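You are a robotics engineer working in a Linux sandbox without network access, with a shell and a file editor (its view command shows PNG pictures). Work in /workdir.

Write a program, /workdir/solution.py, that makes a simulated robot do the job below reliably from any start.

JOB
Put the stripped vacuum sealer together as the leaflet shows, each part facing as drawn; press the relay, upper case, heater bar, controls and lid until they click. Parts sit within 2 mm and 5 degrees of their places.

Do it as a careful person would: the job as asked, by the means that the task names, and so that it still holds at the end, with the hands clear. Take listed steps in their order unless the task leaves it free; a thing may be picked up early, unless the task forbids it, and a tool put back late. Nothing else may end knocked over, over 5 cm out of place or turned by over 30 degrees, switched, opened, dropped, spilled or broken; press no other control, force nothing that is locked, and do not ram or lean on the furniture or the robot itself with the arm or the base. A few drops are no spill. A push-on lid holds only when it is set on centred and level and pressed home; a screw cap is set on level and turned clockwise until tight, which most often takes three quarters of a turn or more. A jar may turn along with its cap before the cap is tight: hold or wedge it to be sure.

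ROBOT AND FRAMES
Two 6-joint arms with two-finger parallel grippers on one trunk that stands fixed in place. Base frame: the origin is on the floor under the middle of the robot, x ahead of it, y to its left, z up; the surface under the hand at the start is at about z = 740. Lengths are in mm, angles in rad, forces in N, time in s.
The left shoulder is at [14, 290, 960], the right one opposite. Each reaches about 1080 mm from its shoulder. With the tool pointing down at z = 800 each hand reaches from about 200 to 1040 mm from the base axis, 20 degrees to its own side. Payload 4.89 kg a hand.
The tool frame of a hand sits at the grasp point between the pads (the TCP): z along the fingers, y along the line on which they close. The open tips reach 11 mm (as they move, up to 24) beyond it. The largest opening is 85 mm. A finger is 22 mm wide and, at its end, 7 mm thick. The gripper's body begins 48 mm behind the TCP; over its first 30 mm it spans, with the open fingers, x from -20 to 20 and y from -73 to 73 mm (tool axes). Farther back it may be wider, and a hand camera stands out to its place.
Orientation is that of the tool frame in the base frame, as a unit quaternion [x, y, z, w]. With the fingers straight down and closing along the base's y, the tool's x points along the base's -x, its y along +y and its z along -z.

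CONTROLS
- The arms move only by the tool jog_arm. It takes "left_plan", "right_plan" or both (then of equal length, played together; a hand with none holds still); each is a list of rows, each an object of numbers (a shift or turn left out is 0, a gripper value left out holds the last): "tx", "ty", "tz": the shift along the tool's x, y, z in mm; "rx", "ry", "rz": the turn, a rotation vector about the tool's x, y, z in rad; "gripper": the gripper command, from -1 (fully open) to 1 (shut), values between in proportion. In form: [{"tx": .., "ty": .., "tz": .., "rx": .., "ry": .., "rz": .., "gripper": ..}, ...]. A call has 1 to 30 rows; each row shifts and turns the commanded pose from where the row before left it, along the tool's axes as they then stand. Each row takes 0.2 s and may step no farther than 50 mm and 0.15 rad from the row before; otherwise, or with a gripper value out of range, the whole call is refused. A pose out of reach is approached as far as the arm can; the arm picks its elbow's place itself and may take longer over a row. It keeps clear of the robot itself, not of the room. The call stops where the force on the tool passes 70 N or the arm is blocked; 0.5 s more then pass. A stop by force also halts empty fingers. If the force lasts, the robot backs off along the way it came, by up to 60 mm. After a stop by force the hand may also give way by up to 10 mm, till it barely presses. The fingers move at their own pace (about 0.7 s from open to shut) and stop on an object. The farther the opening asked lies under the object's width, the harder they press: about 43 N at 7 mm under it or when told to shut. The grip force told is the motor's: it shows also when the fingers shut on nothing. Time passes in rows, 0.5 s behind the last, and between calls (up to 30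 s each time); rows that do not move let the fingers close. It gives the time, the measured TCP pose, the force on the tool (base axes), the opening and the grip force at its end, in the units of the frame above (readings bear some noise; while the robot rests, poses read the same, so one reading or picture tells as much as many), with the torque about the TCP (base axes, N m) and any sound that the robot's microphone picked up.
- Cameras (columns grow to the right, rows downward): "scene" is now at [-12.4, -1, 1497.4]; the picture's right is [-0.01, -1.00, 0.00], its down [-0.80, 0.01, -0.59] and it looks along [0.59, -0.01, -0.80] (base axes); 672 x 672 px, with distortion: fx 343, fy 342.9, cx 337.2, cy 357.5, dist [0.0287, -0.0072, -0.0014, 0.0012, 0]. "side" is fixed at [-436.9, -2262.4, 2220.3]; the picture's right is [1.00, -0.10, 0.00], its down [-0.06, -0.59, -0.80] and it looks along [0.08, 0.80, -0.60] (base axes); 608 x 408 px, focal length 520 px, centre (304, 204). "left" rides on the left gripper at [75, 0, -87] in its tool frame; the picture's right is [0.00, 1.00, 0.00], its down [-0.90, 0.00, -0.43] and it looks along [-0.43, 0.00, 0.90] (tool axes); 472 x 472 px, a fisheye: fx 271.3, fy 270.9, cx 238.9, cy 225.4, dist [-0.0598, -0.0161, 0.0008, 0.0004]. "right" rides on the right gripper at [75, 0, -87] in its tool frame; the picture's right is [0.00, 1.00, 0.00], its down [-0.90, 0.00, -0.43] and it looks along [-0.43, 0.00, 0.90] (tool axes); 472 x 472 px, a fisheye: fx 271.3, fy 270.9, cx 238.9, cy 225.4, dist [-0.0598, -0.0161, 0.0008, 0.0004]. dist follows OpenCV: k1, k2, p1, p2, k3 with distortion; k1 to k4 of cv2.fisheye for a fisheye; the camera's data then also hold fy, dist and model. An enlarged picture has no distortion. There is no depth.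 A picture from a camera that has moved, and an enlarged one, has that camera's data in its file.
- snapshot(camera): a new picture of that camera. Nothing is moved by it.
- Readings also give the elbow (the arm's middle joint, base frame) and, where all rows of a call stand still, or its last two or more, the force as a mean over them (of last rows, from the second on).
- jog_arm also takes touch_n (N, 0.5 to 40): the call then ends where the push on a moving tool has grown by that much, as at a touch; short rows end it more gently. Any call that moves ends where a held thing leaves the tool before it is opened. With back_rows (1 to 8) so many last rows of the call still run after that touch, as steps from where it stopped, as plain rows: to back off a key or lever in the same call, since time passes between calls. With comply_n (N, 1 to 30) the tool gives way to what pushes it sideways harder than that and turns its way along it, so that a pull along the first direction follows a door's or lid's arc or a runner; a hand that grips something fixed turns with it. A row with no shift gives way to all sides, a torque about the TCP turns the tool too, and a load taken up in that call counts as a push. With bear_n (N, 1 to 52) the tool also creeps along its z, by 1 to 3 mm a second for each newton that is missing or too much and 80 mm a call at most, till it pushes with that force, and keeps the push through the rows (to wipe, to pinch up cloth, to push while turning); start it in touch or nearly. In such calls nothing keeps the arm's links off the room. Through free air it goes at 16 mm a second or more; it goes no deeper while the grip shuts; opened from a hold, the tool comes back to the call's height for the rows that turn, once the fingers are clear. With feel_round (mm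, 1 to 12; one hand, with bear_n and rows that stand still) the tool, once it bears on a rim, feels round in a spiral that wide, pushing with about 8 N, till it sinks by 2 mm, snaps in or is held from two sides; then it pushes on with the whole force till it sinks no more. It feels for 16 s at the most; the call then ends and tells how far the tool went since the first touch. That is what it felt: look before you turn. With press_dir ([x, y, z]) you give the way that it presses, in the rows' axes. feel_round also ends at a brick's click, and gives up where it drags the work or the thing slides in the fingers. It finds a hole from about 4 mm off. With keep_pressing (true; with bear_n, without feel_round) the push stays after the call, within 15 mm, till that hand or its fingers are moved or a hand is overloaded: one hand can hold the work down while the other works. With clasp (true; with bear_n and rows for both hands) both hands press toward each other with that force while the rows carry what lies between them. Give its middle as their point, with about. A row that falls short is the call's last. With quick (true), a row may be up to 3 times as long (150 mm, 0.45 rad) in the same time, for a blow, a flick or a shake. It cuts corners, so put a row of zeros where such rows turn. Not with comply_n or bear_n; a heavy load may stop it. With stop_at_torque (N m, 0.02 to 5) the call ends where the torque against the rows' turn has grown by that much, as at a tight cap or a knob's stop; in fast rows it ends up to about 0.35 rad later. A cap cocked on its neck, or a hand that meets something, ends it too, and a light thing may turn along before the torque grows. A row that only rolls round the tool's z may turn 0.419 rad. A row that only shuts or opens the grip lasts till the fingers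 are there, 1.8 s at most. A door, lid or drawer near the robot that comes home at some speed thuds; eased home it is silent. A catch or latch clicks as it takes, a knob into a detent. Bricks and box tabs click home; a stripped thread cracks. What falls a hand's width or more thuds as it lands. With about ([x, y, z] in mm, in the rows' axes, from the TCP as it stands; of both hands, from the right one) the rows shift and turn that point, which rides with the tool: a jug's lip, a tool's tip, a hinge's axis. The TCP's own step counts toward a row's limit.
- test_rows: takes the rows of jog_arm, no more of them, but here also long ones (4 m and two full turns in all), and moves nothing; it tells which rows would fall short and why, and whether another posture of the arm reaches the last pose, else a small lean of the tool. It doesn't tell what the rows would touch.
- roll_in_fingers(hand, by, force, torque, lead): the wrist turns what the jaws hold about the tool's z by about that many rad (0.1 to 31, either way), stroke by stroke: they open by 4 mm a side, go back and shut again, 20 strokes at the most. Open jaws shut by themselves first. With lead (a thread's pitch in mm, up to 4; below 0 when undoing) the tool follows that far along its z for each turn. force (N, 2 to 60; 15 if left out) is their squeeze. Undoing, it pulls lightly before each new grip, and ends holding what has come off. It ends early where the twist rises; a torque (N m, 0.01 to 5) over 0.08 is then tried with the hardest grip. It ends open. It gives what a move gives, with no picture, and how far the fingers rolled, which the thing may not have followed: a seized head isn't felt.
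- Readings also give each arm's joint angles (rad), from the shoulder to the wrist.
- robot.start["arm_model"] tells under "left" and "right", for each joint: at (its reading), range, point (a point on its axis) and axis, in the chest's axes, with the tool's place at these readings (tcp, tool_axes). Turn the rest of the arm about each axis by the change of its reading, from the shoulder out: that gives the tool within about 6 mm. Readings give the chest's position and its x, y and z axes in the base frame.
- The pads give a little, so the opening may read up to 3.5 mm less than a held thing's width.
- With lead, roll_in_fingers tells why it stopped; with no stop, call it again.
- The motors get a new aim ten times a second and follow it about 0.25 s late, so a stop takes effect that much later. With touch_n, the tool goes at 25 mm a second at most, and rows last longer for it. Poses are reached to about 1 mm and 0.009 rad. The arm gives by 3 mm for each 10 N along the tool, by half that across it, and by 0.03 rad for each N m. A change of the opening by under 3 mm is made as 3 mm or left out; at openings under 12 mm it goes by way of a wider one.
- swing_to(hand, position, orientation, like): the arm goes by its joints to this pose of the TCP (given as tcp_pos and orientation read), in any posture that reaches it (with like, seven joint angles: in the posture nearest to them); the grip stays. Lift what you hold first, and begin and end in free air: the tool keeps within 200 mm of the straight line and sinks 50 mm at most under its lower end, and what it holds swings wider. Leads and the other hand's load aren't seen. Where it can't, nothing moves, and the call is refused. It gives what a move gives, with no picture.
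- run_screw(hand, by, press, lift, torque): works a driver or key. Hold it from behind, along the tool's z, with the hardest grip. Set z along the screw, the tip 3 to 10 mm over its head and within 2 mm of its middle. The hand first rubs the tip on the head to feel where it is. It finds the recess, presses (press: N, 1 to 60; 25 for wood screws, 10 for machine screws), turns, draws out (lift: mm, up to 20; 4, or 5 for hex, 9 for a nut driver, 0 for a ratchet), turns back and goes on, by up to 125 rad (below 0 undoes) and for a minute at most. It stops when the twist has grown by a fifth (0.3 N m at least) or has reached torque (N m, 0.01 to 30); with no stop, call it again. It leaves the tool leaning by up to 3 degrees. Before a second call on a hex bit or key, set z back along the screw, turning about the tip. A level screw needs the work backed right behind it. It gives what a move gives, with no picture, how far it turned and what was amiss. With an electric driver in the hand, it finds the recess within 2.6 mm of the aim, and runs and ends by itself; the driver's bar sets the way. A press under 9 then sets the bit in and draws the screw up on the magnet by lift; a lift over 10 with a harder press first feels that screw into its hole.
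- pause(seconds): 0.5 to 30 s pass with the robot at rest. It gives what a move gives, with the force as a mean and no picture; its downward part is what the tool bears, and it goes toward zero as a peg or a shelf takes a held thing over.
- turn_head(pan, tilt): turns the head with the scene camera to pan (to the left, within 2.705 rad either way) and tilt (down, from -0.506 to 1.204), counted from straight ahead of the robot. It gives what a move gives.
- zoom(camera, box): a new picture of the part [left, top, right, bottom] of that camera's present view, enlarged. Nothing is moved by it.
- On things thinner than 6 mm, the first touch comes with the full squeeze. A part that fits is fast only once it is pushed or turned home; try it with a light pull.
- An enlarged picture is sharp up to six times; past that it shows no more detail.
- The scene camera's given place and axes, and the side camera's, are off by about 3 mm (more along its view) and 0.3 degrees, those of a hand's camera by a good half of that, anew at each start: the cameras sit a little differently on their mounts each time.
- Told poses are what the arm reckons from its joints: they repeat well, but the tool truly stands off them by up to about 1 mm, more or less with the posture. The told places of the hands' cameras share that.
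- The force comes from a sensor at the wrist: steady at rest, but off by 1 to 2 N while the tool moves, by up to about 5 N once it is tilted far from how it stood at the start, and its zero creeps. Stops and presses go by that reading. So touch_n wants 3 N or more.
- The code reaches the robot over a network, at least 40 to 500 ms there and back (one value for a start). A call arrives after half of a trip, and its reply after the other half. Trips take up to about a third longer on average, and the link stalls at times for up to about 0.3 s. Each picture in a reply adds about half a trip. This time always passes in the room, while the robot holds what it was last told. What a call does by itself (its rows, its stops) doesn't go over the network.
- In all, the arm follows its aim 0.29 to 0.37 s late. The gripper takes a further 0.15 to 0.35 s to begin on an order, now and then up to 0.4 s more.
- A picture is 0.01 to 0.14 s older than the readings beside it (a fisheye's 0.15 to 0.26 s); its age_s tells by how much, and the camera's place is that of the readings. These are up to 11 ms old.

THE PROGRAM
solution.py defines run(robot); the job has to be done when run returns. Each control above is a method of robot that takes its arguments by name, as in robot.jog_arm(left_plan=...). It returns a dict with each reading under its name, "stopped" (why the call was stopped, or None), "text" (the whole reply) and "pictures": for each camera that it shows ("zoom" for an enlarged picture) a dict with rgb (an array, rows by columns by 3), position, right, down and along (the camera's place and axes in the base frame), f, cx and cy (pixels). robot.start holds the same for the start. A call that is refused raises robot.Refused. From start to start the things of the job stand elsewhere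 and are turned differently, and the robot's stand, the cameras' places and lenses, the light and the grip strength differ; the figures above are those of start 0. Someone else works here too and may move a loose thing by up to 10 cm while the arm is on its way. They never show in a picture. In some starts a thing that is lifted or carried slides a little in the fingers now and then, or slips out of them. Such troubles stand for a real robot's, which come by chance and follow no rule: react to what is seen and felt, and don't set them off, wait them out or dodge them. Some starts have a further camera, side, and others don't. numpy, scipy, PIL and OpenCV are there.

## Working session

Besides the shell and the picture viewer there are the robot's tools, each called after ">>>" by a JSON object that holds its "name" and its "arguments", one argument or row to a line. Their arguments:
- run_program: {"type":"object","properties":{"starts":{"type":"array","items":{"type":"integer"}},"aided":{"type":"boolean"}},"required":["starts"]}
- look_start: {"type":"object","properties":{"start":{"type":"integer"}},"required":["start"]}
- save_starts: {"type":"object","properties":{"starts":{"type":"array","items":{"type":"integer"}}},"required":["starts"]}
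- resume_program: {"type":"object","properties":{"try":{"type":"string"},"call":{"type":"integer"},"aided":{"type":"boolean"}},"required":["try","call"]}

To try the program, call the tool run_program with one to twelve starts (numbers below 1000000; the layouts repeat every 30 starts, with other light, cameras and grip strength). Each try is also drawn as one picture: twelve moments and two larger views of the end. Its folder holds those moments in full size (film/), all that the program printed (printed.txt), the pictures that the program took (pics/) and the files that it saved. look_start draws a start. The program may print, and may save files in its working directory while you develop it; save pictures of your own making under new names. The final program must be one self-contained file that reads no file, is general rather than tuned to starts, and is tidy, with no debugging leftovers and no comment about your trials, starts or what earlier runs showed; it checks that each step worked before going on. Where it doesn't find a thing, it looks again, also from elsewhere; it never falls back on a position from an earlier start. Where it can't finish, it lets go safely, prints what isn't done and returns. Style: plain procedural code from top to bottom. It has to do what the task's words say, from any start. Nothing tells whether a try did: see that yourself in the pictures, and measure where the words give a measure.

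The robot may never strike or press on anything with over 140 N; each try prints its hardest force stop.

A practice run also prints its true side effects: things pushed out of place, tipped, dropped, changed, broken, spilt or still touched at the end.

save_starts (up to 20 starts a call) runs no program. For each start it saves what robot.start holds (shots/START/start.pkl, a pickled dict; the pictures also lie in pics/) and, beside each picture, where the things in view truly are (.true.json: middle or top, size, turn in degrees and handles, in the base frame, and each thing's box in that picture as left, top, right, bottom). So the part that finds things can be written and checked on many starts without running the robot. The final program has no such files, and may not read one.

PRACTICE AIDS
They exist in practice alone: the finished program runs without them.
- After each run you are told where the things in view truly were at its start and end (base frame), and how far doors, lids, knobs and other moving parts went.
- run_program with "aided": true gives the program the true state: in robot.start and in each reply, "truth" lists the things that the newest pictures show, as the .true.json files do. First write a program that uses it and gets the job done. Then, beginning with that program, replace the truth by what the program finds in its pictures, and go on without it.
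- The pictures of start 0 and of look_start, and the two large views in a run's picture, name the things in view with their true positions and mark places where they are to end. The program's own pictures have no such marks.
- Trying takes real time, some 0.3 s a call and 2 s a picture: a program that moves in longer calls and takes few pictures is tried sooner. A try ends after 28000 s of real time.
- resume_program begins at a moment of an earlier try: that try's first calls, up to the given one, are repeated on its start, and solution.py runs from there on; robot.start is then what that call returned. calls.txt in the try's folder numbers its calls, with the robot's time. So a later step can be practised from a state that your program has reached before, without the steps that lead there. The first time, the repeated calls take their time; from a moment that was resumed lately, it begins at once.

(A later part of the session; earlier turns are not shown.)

```bash
cd /workdir && cat src/d_hand.py src/e_table.py
```

```text
# ---------------------------------------------------------------- the hand and arm
# The hand's shape is given in its tool frame.

SIDE = {'left': 1, 'right': -1}
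TURN_STEP = np.radians(0.5)
PAD_WIDTH, PAD_LENGTH, PAD_THICK, PAD_CORNER = 21.8, 37.2, 6.62, 4.6


def tip(opening):
    """How far the fingertips reach beyond the TCP."""
    return np.sqrt(57.5 ** 2 - (opening / 2 - 5.6) ** 2) - 33.2


def hand_boxes(opening):
    """Pads, their backs, knuckles, links, palm, body and camera, each as (x, y, length, width, low, high)."""
    end, half = tip(opening), opening / 2
    finger = [(PAD_WIDTH, half, half + PAD_THICK, end - PAD_LENGTH, end),
              (15, half + PAD_THICK, half + 13.5, end - 38, end - 8),
              (27, half + 3, half + 34, end - 55, end - 38), (38, 0.6 * half + 3, 70, -100, end - 55)]
    return ([(0, s * (inner + outer) / 2, length, outer - inner, low, high)
             for s in (-1, 1) for length, inner, outer, low, high in finger]
            + [(0, 0, 40, 60, -92, -48), (0, 0, 76, 76, -200, -92), (80, 0, 38, 30, -125, -83)])


@lru_cache(64)
def hand_model(opening):
    """The fingers, with those edges of the pads that the hand's camera sees."""
    x, end, root = PAD_WIDTH / 2, tip(opening), tip(opening) - PAD_LENGTH
    bend, rim = end - PAD_CORNER, end - 0.725 * PAD_CORNER
    pieces = [block(*box, drawn=False) for box in hand_boxes(opening)[:-2]]
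    for s in (-1, 1):
        inner, layer, outer = s * (opening / 2 + np.array([0, 1.6, PAD_THICK]))
        pieces += [lines([(x, y, root), (x, y, bend)], False, (1, 0, 0)) for y in (inner, layer, outer)]
        pieces += 3 * [lines([(x, inner, z), (x, outer, z)], False, (1, 0, 0)) for z in (root, rim)]
        pieces += [lines([(x - PAD_CORNER, inner, end), (PAD_CORNER - x, inner, end)], False, (0, -s, 0)),
                   lines([(-x, inner, bend), (-x, inner, root)], False, (0, -s, 0))]
    return shape(pieces)


@lru_cache(64)
def hand_points(opening):
    return np.vstack([box_points(np.array([x, y, (low + high) / 2]), np.array([length, width, high - low]),
                                 8 if high > 0 else 25) for x, y, length, width, low, high in hand_boxes(opening)])


def tool_pose(place, yaw, tilt=0.0):
    """A pose with the fingers down, closing along a level line; a positive tilt raises the camera's side."""
    return pose(place, spin((0, 0, yaw)) @ np.diag([-1.0, 1, -1]) @ spin((0, tilt, 0)))


def yaw_and_tilt(frame):
    return np.arctan2(-frame[0, 1], frame[1, 1]), np.arctan2(frame[2, 0], -frame[2, 2])


def wrist(hand, frame):
    """For a tool pose: the wrist's three joints, how far the arm is stretched, and the last joint's roll."""
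    base = np.array([60, 420 * SIDE[hand], 960])
    outer = frame[:3, 3] - 242 * frame[:3, 2]
    out = (outer - base)[:2]
    heading = np.arctan2(out[1], out[0]) + SIDE[hand] * np.arcsin(133.3 / max(np.linalg.norm(out), 134))
    across = np.array([-np.sin(heading), np.cos(heading), 0])
    axis = unit(np.cross(frame[:3, 2], across))
    inner = outer - 100 * axis
    forearm = inner + 133.3 * SIDE[hand] * across
    return dict(joints=np.array([outer, inner, forearm]), stretch=np.linalg.norm(forearm - base),
                roll=np.arctan2(-axis @ frame[:3, 1], -axis @ frame[:3, 0]))


def between(hand, start, end, pace, turn):
    """Evenly spaced poses up to the end pose; the yaw goes round the way that the wrist allows."""
    (yaw, tilt), (last_yaw, last_tilt) = yaw_and_tilt(start), yaw_and_tilt(end)
    swing = wrap(last_yaw - yaw)
    swing += 2 * np.pi * np.round((wrist(hand, end)['roll'] - wrist(hand, start)['roll'] - swing) / (2 * np.pi))
    shift = end[:3, 3] - start[:3, 3]
    count = int(max(np.linalg.norm(shift) / pace, np.hypot(swing, last_tilt - tilt) / turn)) + 1
    return [tool_pose(start[:3, 3] + share * shift, yaw + share * swing, tilt + share * (last_tilt - tilt))
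            for share in np.arange(1, count) / count] + [end]


def rows_through(hand, start, frames, pace, turn):
    path = [start]
    for frame in frames:
        path += between(hand, path[-1], frame, pace, turn)
    steps = [inverse(a) @ b for a, b in zip(path, path[1:])]
    return [dict(zip(('tx', 'ty', 'tz', 'rx', 'ry', 'rz'), map(float, np.r_[step[:3, 3], spin_of(step)])))
            for step in steps]


# ---------------------------------------------------------------- moving and looking
# The job is a dict that holds the robot, its newest readings and all that has been found out.


class Hitch(Exception):
    """A step did not come off and has to be taken again."""


def here(job, hand):
    return pose(job['read'][hand + '_tcp_pos'], Rotation.from_quat(job['read'][hand + '_orientation']).as_matrix())


def aimed(job, hand):
    """The hand's pose, with the orientation that it was last given unless it has strayed from that."""
    now = here(job, hand)
    if np.linalg.norm(spin_of(job['aim'][hand].T @ now[:3, :3])) > 0.025:
        job['aim'][hand] = now[:3, :3]
    return pose(now[:3, 3], job['aim'][hand])


def width(job, hand):
    return job['read'][hand + '_width']


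def raised(frame, by):
    return flat(0, 0, by) @ frame


def jog(job, hand, rows, **options):
    """Play the rows; tells why they were stopped, if they were."""
    for first in range(0, len(rows), 30):
        reply = job['robot'].jog_arm(**{hand + '_plan': rows[first:first + 30]}, **options)
        job['read'].update(reply)
        job['clicks'] += any(line.startswith('heard') and ('snap' in line or 'click' in line)
                             for line in reply['text'].splitlines())
        if reply['stopped']:
            return reply['stopped']
    return None


def finger_row(opening):
    return dict(gripper=float(np.clip(1 - opening / 42.5, -1, 1)))


def grip(job, hand, opening):
    jog(job, hand, [finger_row(opening)])


def move(job, hand, frames, opening=None, pace=45, settle=False, **options):
    rows = rows_through(hand, aimed(job, hand), frames, pace, 0.13)
    if opening is not None:
        rows[0].update(finger_row(opening))
    stopped = jog(job, hand, rows + [{}] * (2 * settle), **options)
    if not stopped:
        job['aim'][hand] = frames[-1][:3, :3]
    return stopped


def shift(job, hand, by, **options):
    """Go straight by whole millimetres, which is the step in which the arm settles."""
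    return move(job, hand, [pose(np.round(by)) @ aimed(job, hand)], **options)


def trim(job, hand, frame, point=(0, 0, 0), **options):
    """A small move to a pose in the arm's own steps, which brings a point of the tool frame nearest to its place."""
    now, start = here(job, hand), aimed(job, hand)
    turn = spin(np.round(spin_of(frame @ inverse(now)) / TURN_STEP) * TURN_STEP)
    by = carry(frame, point) - turn @ now[:3, :3] @ point - now[:3, 3]
    return move(job, hand, [pose(start[:3, 3] + np.round(by), turn @ start[:3, :3])], **options)


def lens_pixels(lens, camera, points):
    """Where points lie in a camera's whole, distorted picture."""
    local = carry(inverse(camera), points).reshape(-1, 1, 3)
    local[..., 2] = np.maximum(local[..., 2], 1)
    matrix = np.array([[lens['f'], 0, lens['cx']], [0, lens.get('fy', lens['f']), lens['cy']], [0, 0, 1]])
    model = cv2.fisheye if lens.get('model') == 'fisheye' else cv2
    bend = np.array(lens.get('dist', np.zeros(4)), float)
    return model.projectPoints(local, np.zeros(3), np.zeros(3), matrix, bend)[0][:, 0]


def enlarge(job, camera, middle, side):
    size = np.array(job['lens'][camera]['rgb'].shape[1::-1])
    side = int(np.clip(side, size.min() / 6 + 1, 0.72 * size.min()))
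    left, top = (int(n) for n in np.clip(middle - side / 2, 0, size - side))
    return job['robot'].zoom(camera=camera, box=[left, top, left + side, top + side])['pictures']['zoom']


def look(job, hand, points, margin):
    """An enlarged view from the hand's camera that takes in the points and a margin round them."""
    camera = here(job, hand) @ job['mount'][hand]
    spread = np.vstack([points + margin * way for way in np.array([(1, 0, 0), (-1, 0, 0), (0, 1, 0), (0, -1, 0)])])
    lens = job['lens'][hand]
    pixels = np.clip(lens_pixels(lens, camera, spread), 0, lens['rgb'].shape[1::-1])
    low, high = pixels.min(0), pixels.max(0)
    return make_view(enlarge(job, hand, (low + high) / 2, max(high - low)), camera)


def is_long(model):
    return model['size'][0] > 150


def study(job, hand, model, frame, margin):
    """Enlarged views of a part: of all of it and, if it is long, of the end under the camera."""
    corners = box_corners(model, frame)
    nearest = np.argsort(np.linalg.norm(corners - (here(job, hand) @ job['mount'][hand])[:3, 3], axis=1))[:4]
    return [look(job, hand, corners, margin)] + ([look(job, hand, corners[nearest], 18)] if is_long(model) else [])


def fingers(job, hand):
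    return hand_model(width(job, hand)), here(job, hand)


def calibrate(job, hand):
    """Find where the hand's camera truly sits by looking at the pads, and its tint by looking at the table."""
    picture = job['lens'][hand] = job['robot'].snapshot(camera=hand)['pictures'][hand]
    job['mount'][hand] = told = inverse(here(job, hand)) @ camera_frame(picture)
    job['cast'][hand] = colour_cast(picture['rgb'][40:240, 100:-100])
    model, tool = fingers(job, hand)
    views = [look(job, hand, carry(tool, model['points'][s * model['points'][:, 1] > 0]), 5) for s in (-1, 1)]
    found, merit = refine(views, model, tool, (5, 5, 6, 0.004, 0.004, 0.004))
    if merit > 0.7:
        job['mount'][hand] = inverse(found) @ tool @ told
    return merit > 0.7


# ---------------------------------------------------------------- what lies on the table
# A thing is a dict with its kind and its pose, which is None while it is lost.

TABLE = 740.0
NEAR, FAR, CELL = np.array([220, -700]), np.array([1080, 760]), 4
PARKS = {'high': (470, 330, 1220), 'aside': (420, 660, 1030)}
QUARTER = np.pi / 2
TURNS = [(0, 0, 0), (QUARTER, 0, 0), (0, QUARTER, 0), (np.pi, 0, 0)]
USUAL_TURN = {'relay': TURNS[1], 'catch': TURNS[2]}


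def model_of(job, thing):
    return job['built'] if thing is job['case'] else MODELS[thing['kind']]


def middle_of(job, thing):
    return carry(thing['pose'], model_of(job, thing)['middle'])


def placed_things(job, but=None):
    return [thing for thing in [job['case'], *job['loose']] if thing is not but and thing['pose'] is not None]


def gaps(model, frame, points):
    """How far points lie outside a model's bounding box."""
    return (np.abs(carry(inverse(frame), points) - model['middle']) - model['size'] / 2).max(-1)


def true_gaps(model, frame, points):
    """The same, but for near points how far they lie outside the model itself."""
    result = gaps(model, frame, points)
    near = carry(inverse(frame), points[result < 7])
    beyond = near @ model['planes'][:, :3].T - model['planes'][:, 3]
    result[result < 7] = np.maximum.reduceat(beyond, model['starts'], 1).min(1)
    return result


def clutter_under(job, points):
    return look_up(job['clutter'], (points[..., :2] + job['slant'] - NEAR) / CELL)


def crowding(job, points, but=None):
    """How much points run into or come near other things; 0 where they are well clear."""
    cost = np.clip(TABLE + clutter_under(job, points) + 5 - points[:, 2], 0, 40)
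    cost = 0.05 * cost[clutter_under(job, points) > 0].sum() + 20 * np.maximum(TABLE + 0.5 - points[:, 2], 0).sum()
    for thing in placed_things(job, but):
        cost += 0.05 * (np.clip(7 - true_gaps(model_of(job, thing), thing['pose'], points), 0, 12) ** 2).sum()
    return cost


def strain(job, hand, frame):
    """How near a tool pose brings the arm to its limits or its wrist to the table; 0 where it is at ease."""
    arm = wrist(hand, frame)
    low = TABLE + 110 + clutter_under(job, arm['joints']) - arm['joints'][:, 2]
    return (5 * max(arm['stretch'] - 795, 0) + 2000 * max(abs(arm['roll']) - 2.8, 0)
            + 2 * np.clip(low, 0, 60).sum())


def skyline(job, points):
    """The height of whatever stands under or just beside each point."""
    heights = TABLE + clutter_under(job, points)
    for thing in placed_things(job):
        corners = box_corners(model_of(job, thing), thing['pose'])
        level = np.column_stack([points[:, :2], np.full(len(points), corners[:, 2].mean())])
        over = gaps(model_of(job, thing), thing['pose'], level) < 15
        heights[over] = np.maximum(heights[over], corners[:, 2].max())
    return heights


def holding(job, hand):
    return job['load'] is not None and job['load']['hand'] == hand


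def load_points(job):
    """Points round the held part, in the tool frame."""
    model = MODELS[job['load']['thing']['kind']]
    return carry(job['load']['held'], box_points(model['middle'], model['size'], 12))


def travel(job, hand, frames, **options):
    """A move through what should be free air."""
    for path in (frames, frames[-1:]):
        stopped = move(job, hand, path, **options)
        if stopped:
            break
        if np.linalg.norm(here(job, hand)[:3, 3] - frames[-1][:3, 3]) < 3:
            return
    job['shunned'].append((hand, frames[-1]))
    raise Hitch(f'the {hand} hand ' + ('was stopped on its way' if stopped else 'did not reach its aim'))


def flight(job, hand, end):
    """The present pose and an end pose, both raised as far as needed to go from one to the other over everything."""
    start, points, gap = aimed(job, hand), hand_points(70), 25
    if holding(job, hand):
        points, gap = np.vstack([hand_points(width(job, hand)), load_points(job)]), 12
    level = 0
    for frame in [start, *between(hand, start, end, 25, 0.25)]:
        swept = carry(frame, points)
        level = max(level, frame[2, 3] + (skyline(job, swept) - swept[:, 2]).max() + gap)
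    return [raised(frame, max(level - frame[2, 3], 0)) for frame in (start, end)]


def park(job, hand, place):
    if job['parked'].get(hand) != place:
        x, y, z = PARKS[place]
        end = tool_pose((x, SIDE[hand] * y, z), 0)
        up, over = flight(job, hand, tool_pose((*end[:2, 3], TABLE + 200), 0))
        part_way = pose((*(0.6 * up[:2, 3] + 0.4 * end[:2, 3]), max(up[2, 3], over[2, 3])), up[:3, :3])
        move(job, hand, [up, part_way, end], None if holding(job, hand) else 70, settle=True)
        job['parked'][hand] = place


def take_turn(job, hand):
    """Get the other hand out of this one's way."""
    for other in SIDE:
        if other != hand:
            park(job, other, 'aside')
    job['parked'][hand] = None


def head_view(job):
    """The whole table as the head's camera sees it."""
    lens = job['lens']['scene']
    pixels = lens_pixels(lens, camera_frame(lens), [(x, y, TABLE) for x in (NEAR[0], FAR[0]) for y in (NEAR[1], FAR[1])])
    low, high = np.maximum(pixels.min(0), 0), np.minimum(pixels.max(0), lens['rgb'].shape[1::-1])
    side = max((high - low) / (4, 2)) + 4
    columns, rows = (np.linspace(low[k] + side / 2, high[k] - side / 2, n) for k, n in enumerate((4, 2)))
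    picture = mosaic([enlarge(job, 'scene', np.array([x, y]), side) for y in rows for x in columns])
    return make_view(picture, pose((*-job['slant'], 0)) @ camera_frame(picture))


def map_clutter(job, view, sheet):
    """Bound the height of all that is neither bare table nor a known part. Only leaflets, which lean back, are tall."""
    strange = (sheet['maps'][CHANNELS['wood'], 1:-1, 1:-1] < 0.25).astype(np.uint8)
    for thing in placed_things(job):
        corners = box_corners(model_of(job, thing), thing['pose'], 5)
        cv2.fillConvexPoly(strange, cv2.convexHull(project(sheet, corners).astype(np.int32)), 0)
    strange = cv2.morphologyEx(strange, cv2.MORPH_OPEN, np.ones((3, 3), np.uint8))
    strange = cv2.morphologyEx(strange, cv2.MORPH_CLOSE, np.ones((5, 5), np.uint8))
    cells = grid(NEAR, FAR, CELL, TABLE).reshape(-1, (FAR[0] - NEAR[0]) // CELL + 1, 3) - (*job['slant'], 0)
    layers = np.cumprod([look_up(strange, project(sheet, cells + (0, 0, z))) for z in range(0, 270, 10)], 0)
    count = np.cumsum(layers[0], 1)
    depth = CELL * (count - np.maximum.accumulate(np.where(layers[0], 0, count), 1))
    heights = np.minimum(10 * layers.sum(0), np.maximum(1.7 * depth, 110)).astype(np.float32)
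    job['clutter'] = cv2.dilate(heights, np.ones((3, 3), np.uint8))


def survey(job, place='high', wanted=None):
    """With the arms parked, see whether the known things still lie where they did, and search for the others.
    The wanted thing is searched for on any of its sides."""
    for hand in SIDE:
        park(job, hand, place)
    view = head_view(job)
    sheet = chart(view, job['cast'].setdefault('scene', colour_cast(view['rgb'])), 2)
    places = grid(NEAR + 30, FAR - 30, 4, TABLE)
    finds = []
    for thing in [job['case'], *job['loose']]:
        if job['load'] and thing is job['load']['thing']:
            continue
        model, found = model_of(job, thing), []
        step = 4 if model['size'][:2].min() < 100 else 8
        if thing['pose'] is not None:
            middle = middle_of(job, thing)
            rest = pose((-middle[0], -middle[1], -TABLE)) @ thing['pose']
            found = sightings(view, sheet, model, [rest], grid(middle - 12, middle + 12, step, TABLE), step, most=4)
        if not found or found[0][0] < 0.4:
            turns = TURNS if thing is wanted else [USUAL_TURN.get(thing['kind'], TURNS[0])]
            likely = likely_places(sheet, model, places[(places[:, :2] % step < 4).all(1)])
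            found += sightings(view, sheet, model, [resting(model, turn) for turn in turns], likely, step, most=10)
        finds += [(rating, thing, frame) for rating, frame in found]
    for thing in placed_things(job):
        thing['pose'] = None
    for rating, thing, frame in sorted(finds, key=lambda find: -find[0]):
        model = model_of(job, thing)
        middle = carry(frame, model['middle'])
        refuted = any(kind == thing['kind'] and np.linalg.norm(middle - spot) < 15 for kind, spot in job['refuted'])
        taken = any(gaps(model_of(job, other), other['pose'], middle) < 3 or gaps(model, frame, middle_of(job, other)) < 3
                    for other in placed_things(job))
        if thing['pose'] is None and rating > 0.2 and not refuted and not taken:
            thing.update(pose=frame, rating=rating)
    map_clutter(job, view, sheet)
```

```bash
cd /workdir && cat src/f_pick.py src/g_seat.py
```

```text
# ---------------------------------------------------------------- choosing a grasp
# A hold on an upright part: the place of the fingertips (x, y, z), their turn in quarters, and the width between them.
# A plan is a dict: the hand, the tool's pose in the part's frame, the width, the opening, and what the grasp is for.

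KEY_HOLDS = [(0, 0, 8, 0, 14), (0, 0, 8, 1, 20)]
HOLDS = {
    'valve': [(0, 0, 15, 0, 18), (0, 0, 15, 1, 22)], 'pump': [(22, 0, 17, 0, 27.6)],
    'transformer': [(0, 0, 20, 1, 46), (0, 0, 17, 0, 35.6)], 'pipe': [(0, 0, 5, 0, 10)],
    'filter': [(0, 0, 9, n / 3, 18) for n in range(6)], 'relay': [(0, 0, 9, 0, 15), (0, 0, 9, 1, 20)],
    'board': [(0, 0, 6, 0, 24)], 'upper case': [(0, 40.5, 25, 0, 51)],
    'tray': [(0, 0, 7.5, 0, 16)], 'heater': [(0, 0, 8.5, 0, 10)], 'gasket': [(0, 0, 6, 0, 36)],
    'knob': [(0, 0, 4, n / 3, 24) for n in range(6)], 'catch': [(0, 0, 10, 0, 24), (0, 0, 10, 1, 12)],
    'display': [(0, 0, 8, 0, 20), (0, 0, 8, 1, 44)], 'green key': KEY_HOLDS, 'orange key': KEY_HOLDS,
    'blue key': KEY_HOLDS, 'lid': [(0, 0, 17, 0, 56)],
}
UP = np.array([0.0, 0, 1])
DETOUR = 40


def upright(frame):
    return frame[2, 2] > 0.9


def heading(way):
    return np.arctan2(way[1], way[0])


def grasp_pose(tips, yaw, tilt, span):
    return tool_pose(tips, yaw, tilt) @ pose((0, 0, -tip(span)))


def level_axes(model, frame):
    """The axes of a resting part that lie level, each way round, with the part's width across them."""
    axes = [k for k in range(3) if abs(frame[2, k]) < 0.5]
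    return [(s * unit(frame[:3, k] * (1, 1, 0)), model['size'][other]) for k, other in (axes[:2], axes[1::-1])
            for s in (-1, 1)]


def seating_grasps(kind, frame):
    return [(frame @ grasp_pose((x, y, z), (quarters + flip) * QUARTER, 0, span), span)
            for x, y, z, quarters, span in HOLDS[kind] for flip in (0, 2)]


def turning_grasps(kind, frame):
    """Slanted grasps from which a quarter turn of the hand about its closing line stands the part up."""
    model, grasps = MODELS[kind], []
    middle = carry(frame, model['middle'])
    for way, span in level_axes(model, frame):
        if span < 74 and (way @ frame[:3, 2] > 0.7 or frame[2, 2] < -0.7):
            foot, low = (box_corners(model, frame) @ np.column_stack([way, UP])).min(0)
            for yaw, tilt in ((heading(-way), -0.62), (heading(way), QUARTER - 0.62)):
                sine, cosine = abs(np.sin(tilt)), np.cos(tilt)
                out = max(foot + 1.2 + PAD_WIDTH / 2 * cosine - middle @ way, -6 * sine)
                up = max(low + 1.2 + PAD_WIDTH / 2 * sine - middle[2], -6 * cosine)
                grasps.append((grasp_pose(middle + out * way + up * UP, yaw, tilt, span), span))
    return grasps


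def fetching_grasps(kind, frame):
    """Any grasps, leaning ones too, by which the part can be brought to a better place."""
    model = MODELS[kind]
    middle = carry(frame, model['middle'])
    holds = [(carry(tool, (0, 0, tip(span))), yaw_and_tilt(tool)[0], span) for tool, span in seating_grasps(kind, frame)]
    if not upright(frame):
        holds = [(middle - 4 * UP, heading(way), span) for way, span in level_axes(model, frame) if span < 74]
    low = box_corners(model, frame)[:, 2].min() + 1.5
    return [(grasp_pose((*tips[:2], max(tips[2] - 3 * abs(tilt), low + PAD_WIDTH / 2 * abs(tilt))), yaw, tilt, span), span)
            for tips, yaw, span in holds for tilt in (0, -0.4, 0.4)]


def unease(job, hand, tool):
    """What speaks against a tool pose: strain, reaching across, and earlier mishaps near it."""
    mishaps = sum(other == hand and np.linalg.norm((frame - tool)[:2, 3]) < 40 and np.trace(
        frame[:3, :3].T @ tool[:3, :3]) > 2.9 for other, frame in job['shunned'])
    return (max(strain(job, hand, tool), strain(job, hand, raised(tool, 70))) + 30 * mishaps
            + 0.02 * max(100 - SIDE[hand] * tool[1, 3], 0) + abs(wrist(hand, tool)['roll']))


def homes(job, seat):
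    """The poses in which a part is at home on its seat."""
    return [job['case']['pose'] @ pose(seat['place']) @ twin for twin in twins(MODELS[seat['kind']])[::-1]]


def plans(job, thing, frame, seat, hands, fetching=False):
    """The ways to take up a part that lies at the given pose, the best first."""
    purpose, grasps = ('seat', seating_grasps) if upright(frame) else ('turn', turning_grasps)
    if fetching:
        purpose, grasps = 'fetch', fetching_grasps
    found = []
    for tool, span in grasps(thing['kind'], frame):
        crowded, opening = min((crowding(job, carry(tool, hand_points(span + room)), thing) + cost, span + room)
                               for room, cost in ((14, 0), (7, 3)))
        hold = inverse(frame) @ tool
        for hand in hands:
            cost = crowded + unease(job, hand, tool) + (DETOUR + 10 * abs(yaw_and_tilt(tool)[1])) * fetching
            if purpose == 'seat':
                cost += min(unease(job, hand, home @ hold) for home in homes(job, seat))
            found.append(dict(cost=cost, hand=hand, hold=hold, span=span, opening=opening, purpose=purpose))
    return sorted(found, key=lambda plan: plan['cost'])


def best_plan(job, thing, seat, hands):
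    found = plans(job, thing, thing['pose'], seat, hands)[:1]
    if not found or found[0]['cost'] > DETOUR:
        found += plans(job, thing, thing['pose'], seat, hands, True)[:1]
    if not found:
        raise Hitch(f'the {thing["kind"]} lies so that it cannot be gripped')
    return min(found, key=lambda plan: plan['cost'])


# ---------------------------------------------------------------- taking parts up and putting them down

SQUEEZE = {'gasket': 6}


def lose(job, thing, why):
    thing['pose'] = None
    raise Hitch(f'the {thing["kind"]} {why}')


def locate(job, hand, thing, reach):
    """Find a thing with the hand's camera, within reach of where it is thought to lie."""
    model, middle, others = model_of(job, thing), middle_of(job, thing), [fingers(job, hand)]
    view = look(job, hand, box_corners(model, thing['pose']), reach + 6)
    step = np.clip(model['size'][:2].min() / 8, 1.6, 4)
    sheet = chart(view, job['cast'][hand], step / 1.6 / pixel_size(view, middle))
    rest = pose((-middle[0], -middle[1], -TABLE)) @ thing['pose']
    found = sightings(view, sheet, model, [rest], grid(middle - reach, middle + reach, step, TABLE), step, others)
    if not found or found[0][0] < 0.25:
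        job['refuted'].append((thing['kind'], middle))
        lose(job, thing, 'is not where it was seen')
    views = study(job, hand, model, found[0][1], 4)
    choices = [frame for rating, frame in found[:3] if rating > 0.6 * found[0][0]]
    if thing['kind'] in USUAL_TURN:
        over = np.r_[0, 0, 0, 2 * np.array(USUAL_TURN[thing['kind']])]
        choices = [choices[0], choices[0] @ nudge(np.eye(4), model['middle'], over)]
    doubt = (7 if is_long(model) else 3, 3, 0, 0, 0, 8 / model['size'].max())
    thing['pose'], _ = max((refine(views, model, frame, doubt, others, spin((0, 0, heading(frame[:3, 0]))))
                            for frame in choices), key=lambda entry: entry[1])


def hover(job, hand, tool):
    take_turn(job, hand)
    travel(job, hand, [*flight(job, hand, tool), tool], opening=70, settle=True)


def gripped(job):
    """The held part's pose."""
    return here(job, job['load']['hand']) @ job['load']['held']


def take(job, thing, seat):
    """Look at a part from above, grip it and note how it sits in the fingers."""
    model = MODELS[thing['kind']]
    plan = best_plan(job, thing, seat, SIDE)
    hand, lift = plan['hand'], 45 + 0.3 * model['size'].max()
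    hover(job, hand, raised(thing['pose'] @ plan['hold'], lift))
    locate(job, hand, thing, 20)
    plan = best_plan(job, thing, seat, [hand])
    tool, span = thing['pose'] @ plan['hold'], plan['span']
    travel(job, hand, [raised(tool, lift), raised(tool, 40)], opening=plan['opening'], settle=True)
    travel(job, hand, [tool], pace=4, touch_n=8)
    grip(job, hand, max(span - SQUEEZE.get(thing['kind'], 10), 0))
    if not span - 4.8 < width(job, hand) < span + 2.5:
        job['shunned'].append((hand, tool))
        grip(job, hand, plan['opening'])
        raise Hitch(f'the fingers missed the {thing["kind"]}')
    tool = here(job, hand)
    slip = inverse(tool) @ thing['pose'] @ plan['hold']
    squared = tool @ pose(slip[:3, 3] * (1, 0, 1), spin(spin_of(slip) * (0, 1, 0))) @ inverse(plan['hold'])
    frame, merit = refine(study(job, hand, model, squared, 4), model, squared, (3, 0.8, 0, 0, 0, 0.012),
                          [fingers(job, hand)], spin((0, 0, yaw_and_tilt(tool)[0])))
    job['load'] = dict(plan, thing=thing, held=inverse(tool) @ frame, merit=merit, width=width(job, hand))
    thing['pose'] = None
    return plan


def release(job, room):
    load = job['load']
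    load['thing']['pose'] = gripped(job)
    grip(job, load['hand'], load['span'] + room)
    job['load'] = None


def free_spots(job, model, near):
    """Places on the table with room round them for a part and the fingers, those near a point first."""
    spots = grid((320, -450), (720, 450), 25, TABLE)
    turns = np.arange(16) * np.pi / 8
    ring = np.column_stack([np.cos(turns), np.sin(turns), 0 * turns])
    taken = sum((skyline(job, (spots[:, None] + radius * ring).reshape(-1, 3)) > TABLE).reshape(len(spots), -1).sum(1)
                * 60 / radius for radius in np.arange(10, model['size'].max() / 2 + 75, 15))
    chosen = []
    for spot in spots[np.argsort(taken + 0.01 * np.linalg.norm(spots - near, axis=1))]:
        if len(chosen) < 5 and all(np.linalg.norm(spot - other) > 90 for other in chosen):
            chosen.append(spot)
    return chosen


def put_down(job, seat, stand_up=False):
    """Set the held part on a free place from which it is easy to take again."""
    load = job['load']
    hand, thing, model = load['hand'], load['thing'], MODELS[load['thing']['kind']]
    axes = gripped(job)[:3, :3]
    if stand_up:
        tool = here(job, hand)
        axes = spin(tool[:3, 1] * -np.sign(yaw_and_tilt(tool)[1]) * QUARTER) @ axes
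    top = axes[:, np.abs(axes[2]).argmax()]
    rest = resting(model, spin_of(spin(np.cross(top * np.sign(top[2]), UP)) @ axes))
    points = np.vstack([hand_points(load['span'] + 14), load_points(job)])
    options = []
    for spot in free_spots(job, model, job['case']['pose'][:3, 3] + (-60, 200 * SIDE[hand], 0)):
        for yaw in np.arange(12) * np.pi / 6:
            frame = flat(*spot, yaw) @ rest
            tool = frame @ inverse(load['held'])
            options.append((crowding(job, carry(raised(tool, 1), points)) + unease(job, hand, tool), frame))
    options = sorted(options, key=lambda option: option[0])[:24]
    frame = min(options, key=lambda option: option[0] + sum(
        plan['cost'] for plan in plans(job, thing, option[1], seat, SIDE)[:1]))[1]
    tool = frame @ inverse(load['held'])
    job['parked'][hand] = None
    travel(job, hand, [*flight(job, hand, tool), raised(tool, 14)])
    move(job, hand, [raised(tool, -8)], pace=1, touch_n=4)
    release(job, 14)
    thing['pose'] = pose(np.r_[middle_of(job, thing)[:2] - carry(frame, model['middle'])[:2], 0]) @ frame
    shift(job, hand, 45 * UP)


# ---------------------------------------------------------------- fitting parts
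# A seat: the part, where its foot is at home in the lower case's frame, how far it goes in, and whether it clicks.

SEATS = [dict(kind=kind, place=np.array(place, float), depth=depth, clicks=clicks) for kind, place, depth, clicks in [
    ('valve', (90, 40, 6), 6, False), ('pump', (0, 40, 6), 6, False), ('transformer', (-94, 40, 6), 6, False),
    ('pipe', (60, 40, 33), 8, False),
    ('filter', (100, -25, 6), 6, False), ('relay', (48, -25, 6), 6, True), ('board', (-52, -25, 11), 8, False),
    ('upper case', (0, 0, 20), 8, True),
    ('tray', (0, -21, 34), 8, False), ('heater', (0, -55, 34), 8, True),
    ('gasket', (0, -21, 39), 3, False),
    ('knob', (-97, 42, 62), 10, True), ('catch', (-129, -30, 34), 8, False), ('catch', (129, -30, 34), 8, False),
    ('blue key', (102, 42, 56), 6, True), ('orange key', (67, 42, 56), 6, True), ('green key', (32, 42, 56), 6, True),
    ('display', (-30, 42, 56), 6, True),
    ('lid', (0, -28.5, 34), 8, True),
]]
PRESS = 34


def build(job):
    """The shape of the sealer as far as it is put together."""
    pieces = SHAPES['lower case']
    for seat in job['done']:
        if seat['kind'] == 'upper case':
            pieces = [block(0, 0, 280, 132, 0, 20, 'dark')]
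        pieces = pieces + [moved(piece, seat['place']) for piece in SHAPES[seat['kind']]]
    job['built'] = dict(shape(pieces), symmetry=1)


def sight_case(job):
    """Look at the case from near by; this also shows how far off the head's camera is."""
    case = job['case']
    seen = middle_of(job, case)
    yaw = heading(case['pose'][:3, 1])
    _, hand, tool = min(((unease(job, hand, tool), hand, tool) for hand in SIDE for tool in (
        tool_pose(seen + 170 * UP, yaw + flip) for flip in (0, np.pi))), key=lambda option: option[0])
    hover(job, hand, tool)
    locate(job, hand, case, 28)
    off = (seen - middle_of(job, case))[:2]
    if np.linalg.norm(job['slant'] + off) < 28:
        job['slant'] = job['slant'] + off
        for thing in placed_things(job, case):
            thing['pose'] = pose((*-off, 0)) @ thing['pose']
    job['case_sighted'] = True


def refit_case(job, views, others, reach):
    """Draw the case's pose onto the views; gives the share of its edges that they bear out."""
    frame, merit = refine(views, job['built'], job['case']['pose'], (reach, reach, 0, 0, 0, reach ** 2 / 600), others)
    job['case']['pose'] = flat(*frame[:2, 3], TABLE, heading(frame[:3, 0]))
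    return merit


def refit_load(job, views):
    """See whether the held part has slid in the fingers."""
    load = job['load']
    hand, model = load['hand'], MODELS[load['thing']['kind']]
    tool, others = here(job, hand), [fingers(job, hand)]
    _, merit = refine(views, model, gripped(job), (0.3, 0.3, 0.3, 0.002, 0.002, 0.002), others)
    frame, slid = refine(views, model, gripped(job), (5, 0.3, 5, 0.002, 5 / model['size'].max(), 0.004), others,
                         tool[:3, :3])
    if slid > merit + 0.1:
        load['held'] = inverse(tool) @ frame


def seated_tool(job, seat):
    """The tool pose that puts the held part at home, turned the way that suits the arm."""
    load, now = job['load'], aimed(job, job['load']['hand'])
    return min((home @ inverse(load['held']) for home in homes(job, seat)), key=lambda tool: unease(
        job, load['hand'], tool) + 1.5 * np.linalg.norm(spin_of(tool @ inverse(now))))


def still_to_go(job, seat):
    """How far the held part is above its seat."""
    return gripped(job)[2, 3] - TABLE - seat['place'][2]


def line_up(job, seat):
    """Look at the part and its seat together, and bring the one straight over the other."""
    load = job['load']
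    hand, model = load['hand'], MODELS[seat['kind']]
    views = study(job, hand, model, raised(gripped(job), -seat['depth'] / 2), 14)
    refit_load(job, views)
    if seat['kind'] != 'upper case':
        refit_case(job, views, [fingers(job, hand), (model, gripped(job))], 1.8)
    trim(job, hand, raised(seated_tool(job, seat), still_to_go(job, seat)), load['held'][:3, 3])


def bring_over(job, seat):
    """Carry the held part over the case, make sure that the case is there, and lower the part to just above its seat."""
    load = job['load']
    hand, model = load['hand'], MODELS[seat['kind']]
    aside = -110 * job['case']['pose'][:3, 1] * (seat['kind'] == 'upper case')
    up, over = flight(job, hand, pose(aside) @ seated_tool(job, seat))
    travel(job, hand, [up, over], settle=True)
    view = look(job, hand, carry(job['case']['pose'], seat['place'][None]), 110)
    if refit_case(job, [view], [fingers(job, hand), (model, gripped(job))], 4) < 0.35:
        lose(job, job['case'], 'is not where it was seen')
    tool = seated_tool(job, seat)
    if aside.any():
        travel(job, hand, [raised(tool, still_to_go(job, seat))])
    travel(job, hand, [raised(tool, seat['depth'] + 5)], pace=3, settle=True, touch_n=6)


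def sink(job, seat, force):
    shift(job, job['load']['hand'], -UP * (still_to_go(job, seat) + 6 + force / 2), pace=1, touch_n=force)
    return still_to_go(job, seat)


def insert(job, seat):
    """Lower the held part into its seat, press it home and let go; tells whether it clicked."""
    hand, clicks = job['load']['hand'], job['clicks']
    bring_over(job, seat)
    for attempt in range(4):
        line_up(job, seat)
        left = sink(job, seat, 10)
        if left > max(seat['depth'] - 2, 1.5) and attempt:
            jog(job, hand, [{}] * 3, bear_n=12, feel_round=3)
            left = still_to_go(job, seat)
        if left < seat['depth'] - 1 and job['clicks'] == clicks and (seat['clicks'] or left > 0.8):
            left = sink(job, seat, PRESS)
        if left < min(2.4, seat['depth'] - 1.5) or job['clicks'] > clicks:
            release(job, 3.5 if seat['kind'] == 'lid' else 8)
            shift(job, hand, 35 * UP, settle=True)
            return job['clicks'] > clicks
        travel(job, hand, [raised(aimed(job, hand), seat['depth'] + 5 - left)], pace=4, settle=True)
    raise Hitch(f'the {seat["kind"]} did not go into its seat')


def inspect(job, hand, thing, seat):
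    """Look at a part that has been let go on its seat; gives how far its farthest corner is from home."""
    model = MODELS[seat['kind']]
    if is_long(model):
        shift(job, hand, 10 * UP - 60 * job['case']['pose'][:3, 1], settle=True)
    views = study(job, hand, model, thing['pose'], 14)
    refit_case(job, views, [fingers(job, hand), (model, thing['pose'])], 1.8)
    home = min(homes(job, seat), key=lambda frame: np.linalg.norm(spin_of(frame @ inverse(thing['pose']))))
    others = [fingers(job, hand), (job['built'], job['case']['pose'])]
    reach = (0.5, 0.5, 4, 0.04, min(8 / model['size'][0], 0.06), 0.8 / model['size'][0])
    thing['pose'], merit = refine(views, model, raised(home, 2), reach, others, home[:3, :3])
    return merit, (inverse(home) @ thing['pose'])[:3, 3], spin_of(inverse(home) @ thing['pose'])


def press(job, hand, seat):
    """Push a part home with the shut fingertips; tells whether it clicked."""
    clicks = job['clicks']
    x, y = HOLDS[seat['kind']][0][:2]
    top = RIDGE if seat['kind'] == 'upper case' else MODELS[seat['kind']]['size'][2]
    tool = grasp_pose(carry(job['case']['pose'], seat['place'] + (x, y, top)), yaw_and_tilt(aimed(job, hand))[0], 0, 0)
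    travel(job, hand, [raised(tool, 25)], opening=0, settle=True)
    travel(job, hand, [raised(tool, 10)])
    move(job, hand, [raised(tool, -20)], pace=1, touch_n=40)
    travel(job, hand, [raised(tool, 25)])
    grip(job, hand, 70)
    return job['clicks'] > clicks


def recover(job, thing, seat):
    """After a hitch: get clear, find again what is lost, and put down what is held."""
    for hand in SIDE:
        if not job['parked'].get(hand):
            shift(job, hand, UP * max(TABLE + 150 - here(job, hand)[2, 3], 0))
    if job['load'] and width(job, job['load']['hand']) < job['load']['width'] - 2:
        job['load'] = None
    for place in ('high', 'aside', 'high'):
        if job['case']['pose'] is None or (thing['pose'] is None and not job['load']):
            survey(job, place, thing)
            job['case_sighted'] = False
    if job['load'] and job['case']['pose'] is not None:
        put_down(job, seat)


def fit_part(job, seat):
    """Fetch, stand up and fit one part, starting afresh after each hitch; tells whether it is in."""
    thing = max((thing for thing in job['loose'] if thing['kind'] == seat['kind']),
                key=lambda thing: thing['pose'] is not None)
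    job['shunned'], job['refuted'], hitched = [], [], False
    for _ in range(12):
        try:
            if hitched or thing['pose'] is None or job['case']['pose'] is None:
                hitched = False
                recover(job, thing, seat)
            if thing['pose'] is None or job['case']['pose'] is None:
                return False
            if not job['case_sighted']:
                sight_case(job)
            plan = take(job, thing, seat)
            if plan['purpose'] != 'seat':
                put_down(job, seat, plan['purpose'] == 'turn')
                continue
            clicked = insert(job, seat)
            merit, off, turn = inspect(job, plan['hand'], thing, seat)
            if seat['clicks'] and not clicked:
                clicked = press(job, plan['hand'], seat)
                merit, off, turn = inspect(job, plan['hand'], thing, seat)
            job['loose'] = [other for other in job['loose'] if other is not thing]
            job['done'].append(seat)
            build(job)
            return True
        except Hitch as hitch:
            print(f'{hitch}; trying again')
            hitched = True
    return False


def begin(robot):
    job = dict(robot=robot, read=dict(robot.start), mount={}, cast={}, lens={}, parked={}, clicks=0, load=None,
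               slant=np.zeros(2), clutter=np.zeros((1, 1)), done=[], refuted=[], shunned=[], case_sighted=False,
               case=dict(kind='lower case', pose=None), loose=[dict(kind=seat['kind'], pose=None) for seat in SEATS])
    job['aim'] = {hand: here(job, hand)[:3, :3] for hand in SIDE}
    build(job)
    robot.turn_head(pan=0, tilt=0.9)
    for hand in SIDE:
        park(job, hand, 'high')
        calibrate(job, hand)
    job['lens']['scene'] = robot.snapshot(camera='scene')['pictures']['scene']
    survey(job)
    return job


def run(robot):
    job = begin(robot)
    for seat in SEATS:
        if not fit_part(job, seat):
            break
    for hand in SIDE:
        park(job, hand, 'aside')
    missing = [seat['kind'] for seat in SEATS[len(job['done']):]]
    print('Not fitted: ' + ', '.join(missing) if missing else 'The sealer is put together.')
```

```bash
cd /workdir && cat dev/hook.py dev/v.py dev/lib.py dev/s.py dev/build.sh dev/upto.py; ls runs; ls runs/012_start0 runs/012_start0/pics | head -40; ls shots; df -h /workdir
```

```text
# ======== dev instrumentation
import pickle as _pk, time as _tm, traceback as _tb, sys as _sys
np.set_printoptions(precision=2, suppress=True, linewidth=250)
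_L = open('log.txt', 'w', buffering=1); _V = []; _J = {}; _T0 = _tm.time()
def _log(*a): print(*a, file=_L)
def _p(F):
    if F is None: return None
    return '[%.1f %.1f %.1f | %.1f %.1f %.1f]' % (*F[:3, 3], *np.degrees(Rotation.from_matrix(F[:3, :3]).as_euler('xyz')))
def _wrap(name, after=None, before=None):
    f = globals()[name]
    def g(*a, **k):
        if before: before(*a, **k)
        r = f(*a, **k)
        if after: after(r, *a, **k)
        return r
    globals()[name] = g
_N = [0]
class _Rob:
    def __init__(s, r): s._r = r; s.start = r.start; s.Refused = r.Refused
    def __getattr__(s, n):
        def g(*a, **k):
            _N[0] += 1
            r = getattr(s._r, n)(*a, **k)
            if r.get('truth'): _J['truth'] = r['truth']
            return r
        return g
def _ajog(r, job, hand, rows, **o):
    R = job['read']; F = here(job, hand); y, t = yaw_and_tilt(F)
    txt = [l for l in R['text'].split('\n') if not l.startswith(('left_', 'right_', 't:', 'chest', 'head', 'truth')) and l.strip() and 'joints allow' not in l]
    txt = ['TOUCH' + l[14:18] if 'changed by as much' in l else l for l in txt]
    _log('   #%d t%.0f %s n%d %s -> %s y%.1f t%.1f F%s w%.1f/%.0f %s' % (_N[0], R['t'], hand[0], len(rows), o or '', F[:3, 3].round(1), np.degrees(y), np.degrees(t), R[hand + '_contact_force'], R[hand + '_width'], R[hand + '_gripper_force'], ' | '.join(txt)[:600]))
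_wrap('jog', _ajog)
def _who():
    f = _sys._getframe(3)
    return f.f_back.f_code.co_name if f.f_code.co_name == 'study' else f.f_code.co_name
def _aview(v, *a, **k):
    v['id'] = len(_V); v['fits'] = []
    _V.append(dict(id=v['id'], tag=_who() + ':' + _J.get('kind', ''), jpg=cv2.imencode('.png' if v['rgb'].shape[0] < 500 else '.jpg', v['rgb'])[1], frame=v['frame'], f=v['f'], centre=v['centre'], fits=v['fits'], truth=_J.get('truth'), call=_N[0], done=len(_J['job']['done'])))
    if len(a) > 1 and a[1] in SIDE: _V[-1].update(tool=here(a[0], a[1]), width=width(a[0], a[1]), hand=a[1])
_wrap('look', _aview); _wrap('head_view', _aview)
def _afit(r, views, model, frame, *a):
    nm = ([k for k, m in MODELS.items() if m is model] + ['built' if 'symmetry' in model else 'hand'])[0]
    f = _sys._getframe(2)
    while f.f_code.co_name in ('<genexpr>', 'g'): f = f.f_back
    who = f.f_code.co_name
    for v in views: v['fits'].append((nm, frame, r[0], r[1], who))
    _log('     best v%d %s %s m%.2f d%s' % (views[0]['id'], who, nm, r[1], _p(pose(carry(r[0], model['middle']) - carry(frame, model['middle']), (r[0] @ inverse(frame))[:3, :3]))))
_wrap('refine', _afit)
def _asight(r, view, sheet, model, *a, **k):
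    if _sys._getframe(2).f_code.co_name != 'survey': _log('     sightings v%d' % view['id'], ['%.2f' % x for x, _ in r])
_wrap('sightings', _asight)
def _asurvey(r, job, *a):
    _log(' survey', a[:1], '; '.join('%s %s' % (t['kind'], None if t['pose'] is None else '%.2f %s' % (t['rating'], middle_of(job, t)[:2].round())) for t in [job['case'], *job['loose']]))
    _V[-1].update(things=[(t['kind'], t['pose']) for t in placed_things(job)], clutter=job['clutter'])
_wrap('survey', _asurvey)
_wrap('build', None, lambda job: _J.update(job=job))
_wrap('calibrate', lambda r, job, hand: _log(' calibrate', hand, r, _p(job['mount'][hand]), job['cast'][hand]))
_wrap('locate', lambda r, job, hand, thing, reach: _log('  located', thing['kind'], _p(thing['pose']), middle_of(job, thing)))
_wrap('best_plan', lambda r, *a: _log('  plan', *{k: (round(float(v), 1) if isinstance(v, float) else v) for k, v in r.items() if k != 'hold'}.values()))
_wrap('take', lambda r, job, *a: _log('  held', _p(job['load']['held']), 'vs plan', _p(job['load']['held'] @ r['hold'])))
_wrap('still_to_go', lambda r, job, seat: _sys._getframe(2).f_code.co_name in ('insert', 'sink') and _J.get('stg') != _N[0] and (_J.update(stg=_N[0]) or _log('      to go %.1f' % r, 'off', (inverse(job['case']['pose']) @ gripped(job))[:2, 3] - seat['place'][:2])))
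_wrap('inspect', lambda r, *a: _log('  inspect %.2f' % r[0], r[1], np.degrees(r[2])))
def _bpart(job, seat):
    _J['kind'] = seat['kind']; _log('== %s (call %d, %.0f s real)' % (seat['kind'], _N[0], _tm.time() - _T0))
    _J.setdefault('states', {})[_N[0]] = _pk.dumps({k: v for k, v in job.items() if k not in ('robot', 'read', 'built')})
_wrap('fit_part', None, _bpart)
_hinit = Hitch.__init__
Hitch.__init__ = lambda s, m: (_log(' HITCH', m), _hinit(s, m))[1]
_run = run
def run(robot):
    try:
        _run(_Rob(robot))
    except Exception:
        _log(_tb.format_exc()); print(_tb.format_exc()[-1200:])
    _log('end %.0f s real, %d calls, %d views' % (_tm.time() - _T0, _N[0], len(_V)))
    _pk.dump(dict(views=_V, states=_J.get('states')), open('log.pkl', 'wb'))
from lib import *
import sys
def load(run):
    d=glob.glob(f'/workdir/runs/{run}*')[0]
    return pickle.load(open(d+'/log.pkl','rb'))
def built(n):
    j=dict(done=SEATS[:n]);build(j);return j['built']
def view_of(e):
    rgb=cv2.imdecode(e['jpg'],1)
    return dict(make_view(dict(rgb=rgb,f=e['f'],cx=e['centre'][0]+.5,cy=e['centre'][1]+.5),e['frame']))
def show(e,over=True,s=1,gam=0.7):
    v=view_of(e);last={}
    for nm,f0,f1,m,who in e['fits']:
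        if nm not in last or who!=last[nm][2] or m>last[nm][1]: last[nm]=(f1,m,who)
    items=[(built(e['done']) if nm=='built' else hand_model(e['width']) if nm=='hand' else MODELS[nm],f) for nm,(f,m,w) in last.items()]
    if 'things' in e: items=[(built(e['done']) if k=='lower case' else MODELS[k],f) for k,f in e['things']]
    im=draw(v,[],s=s,gam=gam)
    if over:
        for i,it in enumerate(items):
            oth=([(hand_model(e['width']),e['tool'])] if 'tool' in e else [])+[o for j,o in enumerate(items) if j!=i and 'tool' in e]
            draw(v,[it],oth,s=s,im=im)
    return im
if __name__=='__main__':
    V=load(sys.argv[1])['views']
    if len(sys.argv)==2: print(' '.join('%d:%s'%(e['id'],e['tag']) for e in V))
    else:
        ids=sys.argv[2].split(',');s=float(sys.argv[4]) if len(sys.argv)>4 else 1
        mont([show(V[int(i.rstrip('r'))],not i.endswith('r'),s) for i in ids],int(sys.argv[3]),'/workdir/pics/m.png',1,['%s %s'%(i,V[int(i.rstrip('r'))]['tag']) for i in ids])
import sys,pickle,json,time,glob,os
os.environ['OMP_NUM_THREADS']=os.environ['OPENBLAS_NUM_THREADS']='1'
sys.path.insert(0,'/workdir/dev')
for _f in sorted(glob.glob('/workdir/src/*.py')): exec(compile(open(_f).read(),_f,'exec'))
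from mont import mont
np.set_printoptions(precision=2,suppress=True,linewidth=200)
NM={'lower case':'lower case','upper case':'upper case','transformer':'transformer','small pump':'pump','air valve':'valve','air filter':'filter','air pipe':'pipe','control board':'board','drip tray':'tray','oblong gasket':'gasket','relay':'relay','heater bar':'heater','lid catch':'catch','green key top':'green key','orange key top':'orange key'}
def true_pose(t):
    m=MODELS[NM[t['name']]];R=spin((0,0,np.radians(t['yaw'])))
    if t['tilt']>45: R=R@(spin((np.pi/2,0,0)) if t['name']=='relay' else spin((0,np.pi/2,0)))
    return pose((*t['centre'][:2],740))@resting(m,spin_of(R))
def draw(view,items,others=(),gam=0.7,s=1,im=None):
    if im is None:
        im=(255*(view['rgb']/255.)**gam).astype('u1')
        if s!=1: im=cv2.resize(im,None,fx=s,fy=s,interpolation=cv2.INTER_CUBIC)
    for model,frame in items:
        seen,pts,px,n=edges_in(view,model,frame,others)
        if len(px):
            o,m=match(view,px,n,1.5)
            for p,k in zip(px,m):
                cv2.circle(im,tuple(int(round(x)) for x in ((p+.5)*s-.5)*16),14,(0,255,0) if k>.4 else (255,0,0),-1,cv2.LINE_AA,4)
    return im
import sys,glob,re
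for d in sorted(glob.glob(f'/workdir/runs/{sys.argv[1]}*')):
    print('#',d.split('/')[-1]);out=''
    for l in open(d+'/log.txt'):
        l=l.rstrip()
        if l.startswith('=='): out+='\n'+re.sub(r' \(call (\d+).*',r'@\1:',l[3:])
        elif 'HITCH' in l: out+=' !'+l[7:60]+'!'
        elif l.startswith('  held'): out+=' T'
        elif l.startswith('  plan') and (float(l.split()[1])>15 or 'seat' not in l): w=l.split();out+=' P%s%s%.0f'%(w[2][0],w[-1][0],float(w[1]))
        elif 'sightings' in l: out+=' s'+'/'.join(re.findall(r"'0\.(\d+)'",l)[:1])
        elif ' best ' in l: w=l.split();out+=' '+{'refit_case':'C','refit_load':'h'}.get(w[2],w[2][0])+re.search(r'm(\d\.\d+)',l)[1][2:]
        elif 'to go' in l: out+=' >'+l.split()[2]
        elif 'heard' in l: out+=' '+re.search(r'heard: ([^|]*)',l)[1].strip().upper()
        elif 'feel_round' in l: out+=' FEEL'
        elif l.startswith('  inspect'): w=re.findall(r'-?\d+\.\d*',l);out+=' [z%.1f r%.1f,%.1f]'%tuple(float(w[k]) for k in(3,4,5))
        elif l.startswith(' survey'): out+=' SURVEY'+''.join(' no '+x for x in re.findall(r'([a-z ]+) None',l))
        elif l.startswith('end') or 'Error' in l: out+='\n'+l
    print(out)
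#!/bin/bash
cd /workdir; cat src/*.py > solution.py
if [ "$1" != final ]; then cat dev/hook.py >> solution.py; [ -n "$1" ] && echo "$1" >> solution.py; fi
python3 -m pyflakes solution.py 2>/dev/null | head; python3 -m py_compile solution.py
_fp=fit_part
fit_part=lambda job,seat: len(job['done'])<UPTO and _fp(job,seat)
002_start0
003_start0
004_start0
005_start0
006_start0
007_start0
007_start1
007_start2
007_start3
007_start4
007_start5
007_start6
007_start7
007_start8
007_start9
008_start0
009_start0
010_start0
011_start0
011_start1
012_start0
012_start2
runs/012_start0:
calls.txt
film
film.png
log.pkl
log.txt
pics
printed.txt
solution.py

runs/012_start0/pics:
000_left.json
000_left.png
000_right.json
000_right.png
000_scene.json
000_scene.png
000_side.json
000_side.png
003_left.json
003_left.png
005_zoom.json
005_zoom.png
006_zoom.json
006_zoom.png
008_right.json
008_right.png
009_zoom.json
009_zoom.png
010_zoom.json
010_zoom.png
012_scene.json
012_scene.png
013_zoom.json
013_zoom.png
014_zoom.json
014_zoom.png
015_zoom.json
015_zoom.png
016_zoom.json
0
1
2
3
4
5
6
7
8
9
Filesystem      Size  Used Avail Use% Mounted on
/dev/vda        252G  2.7G   79G   4% /
```

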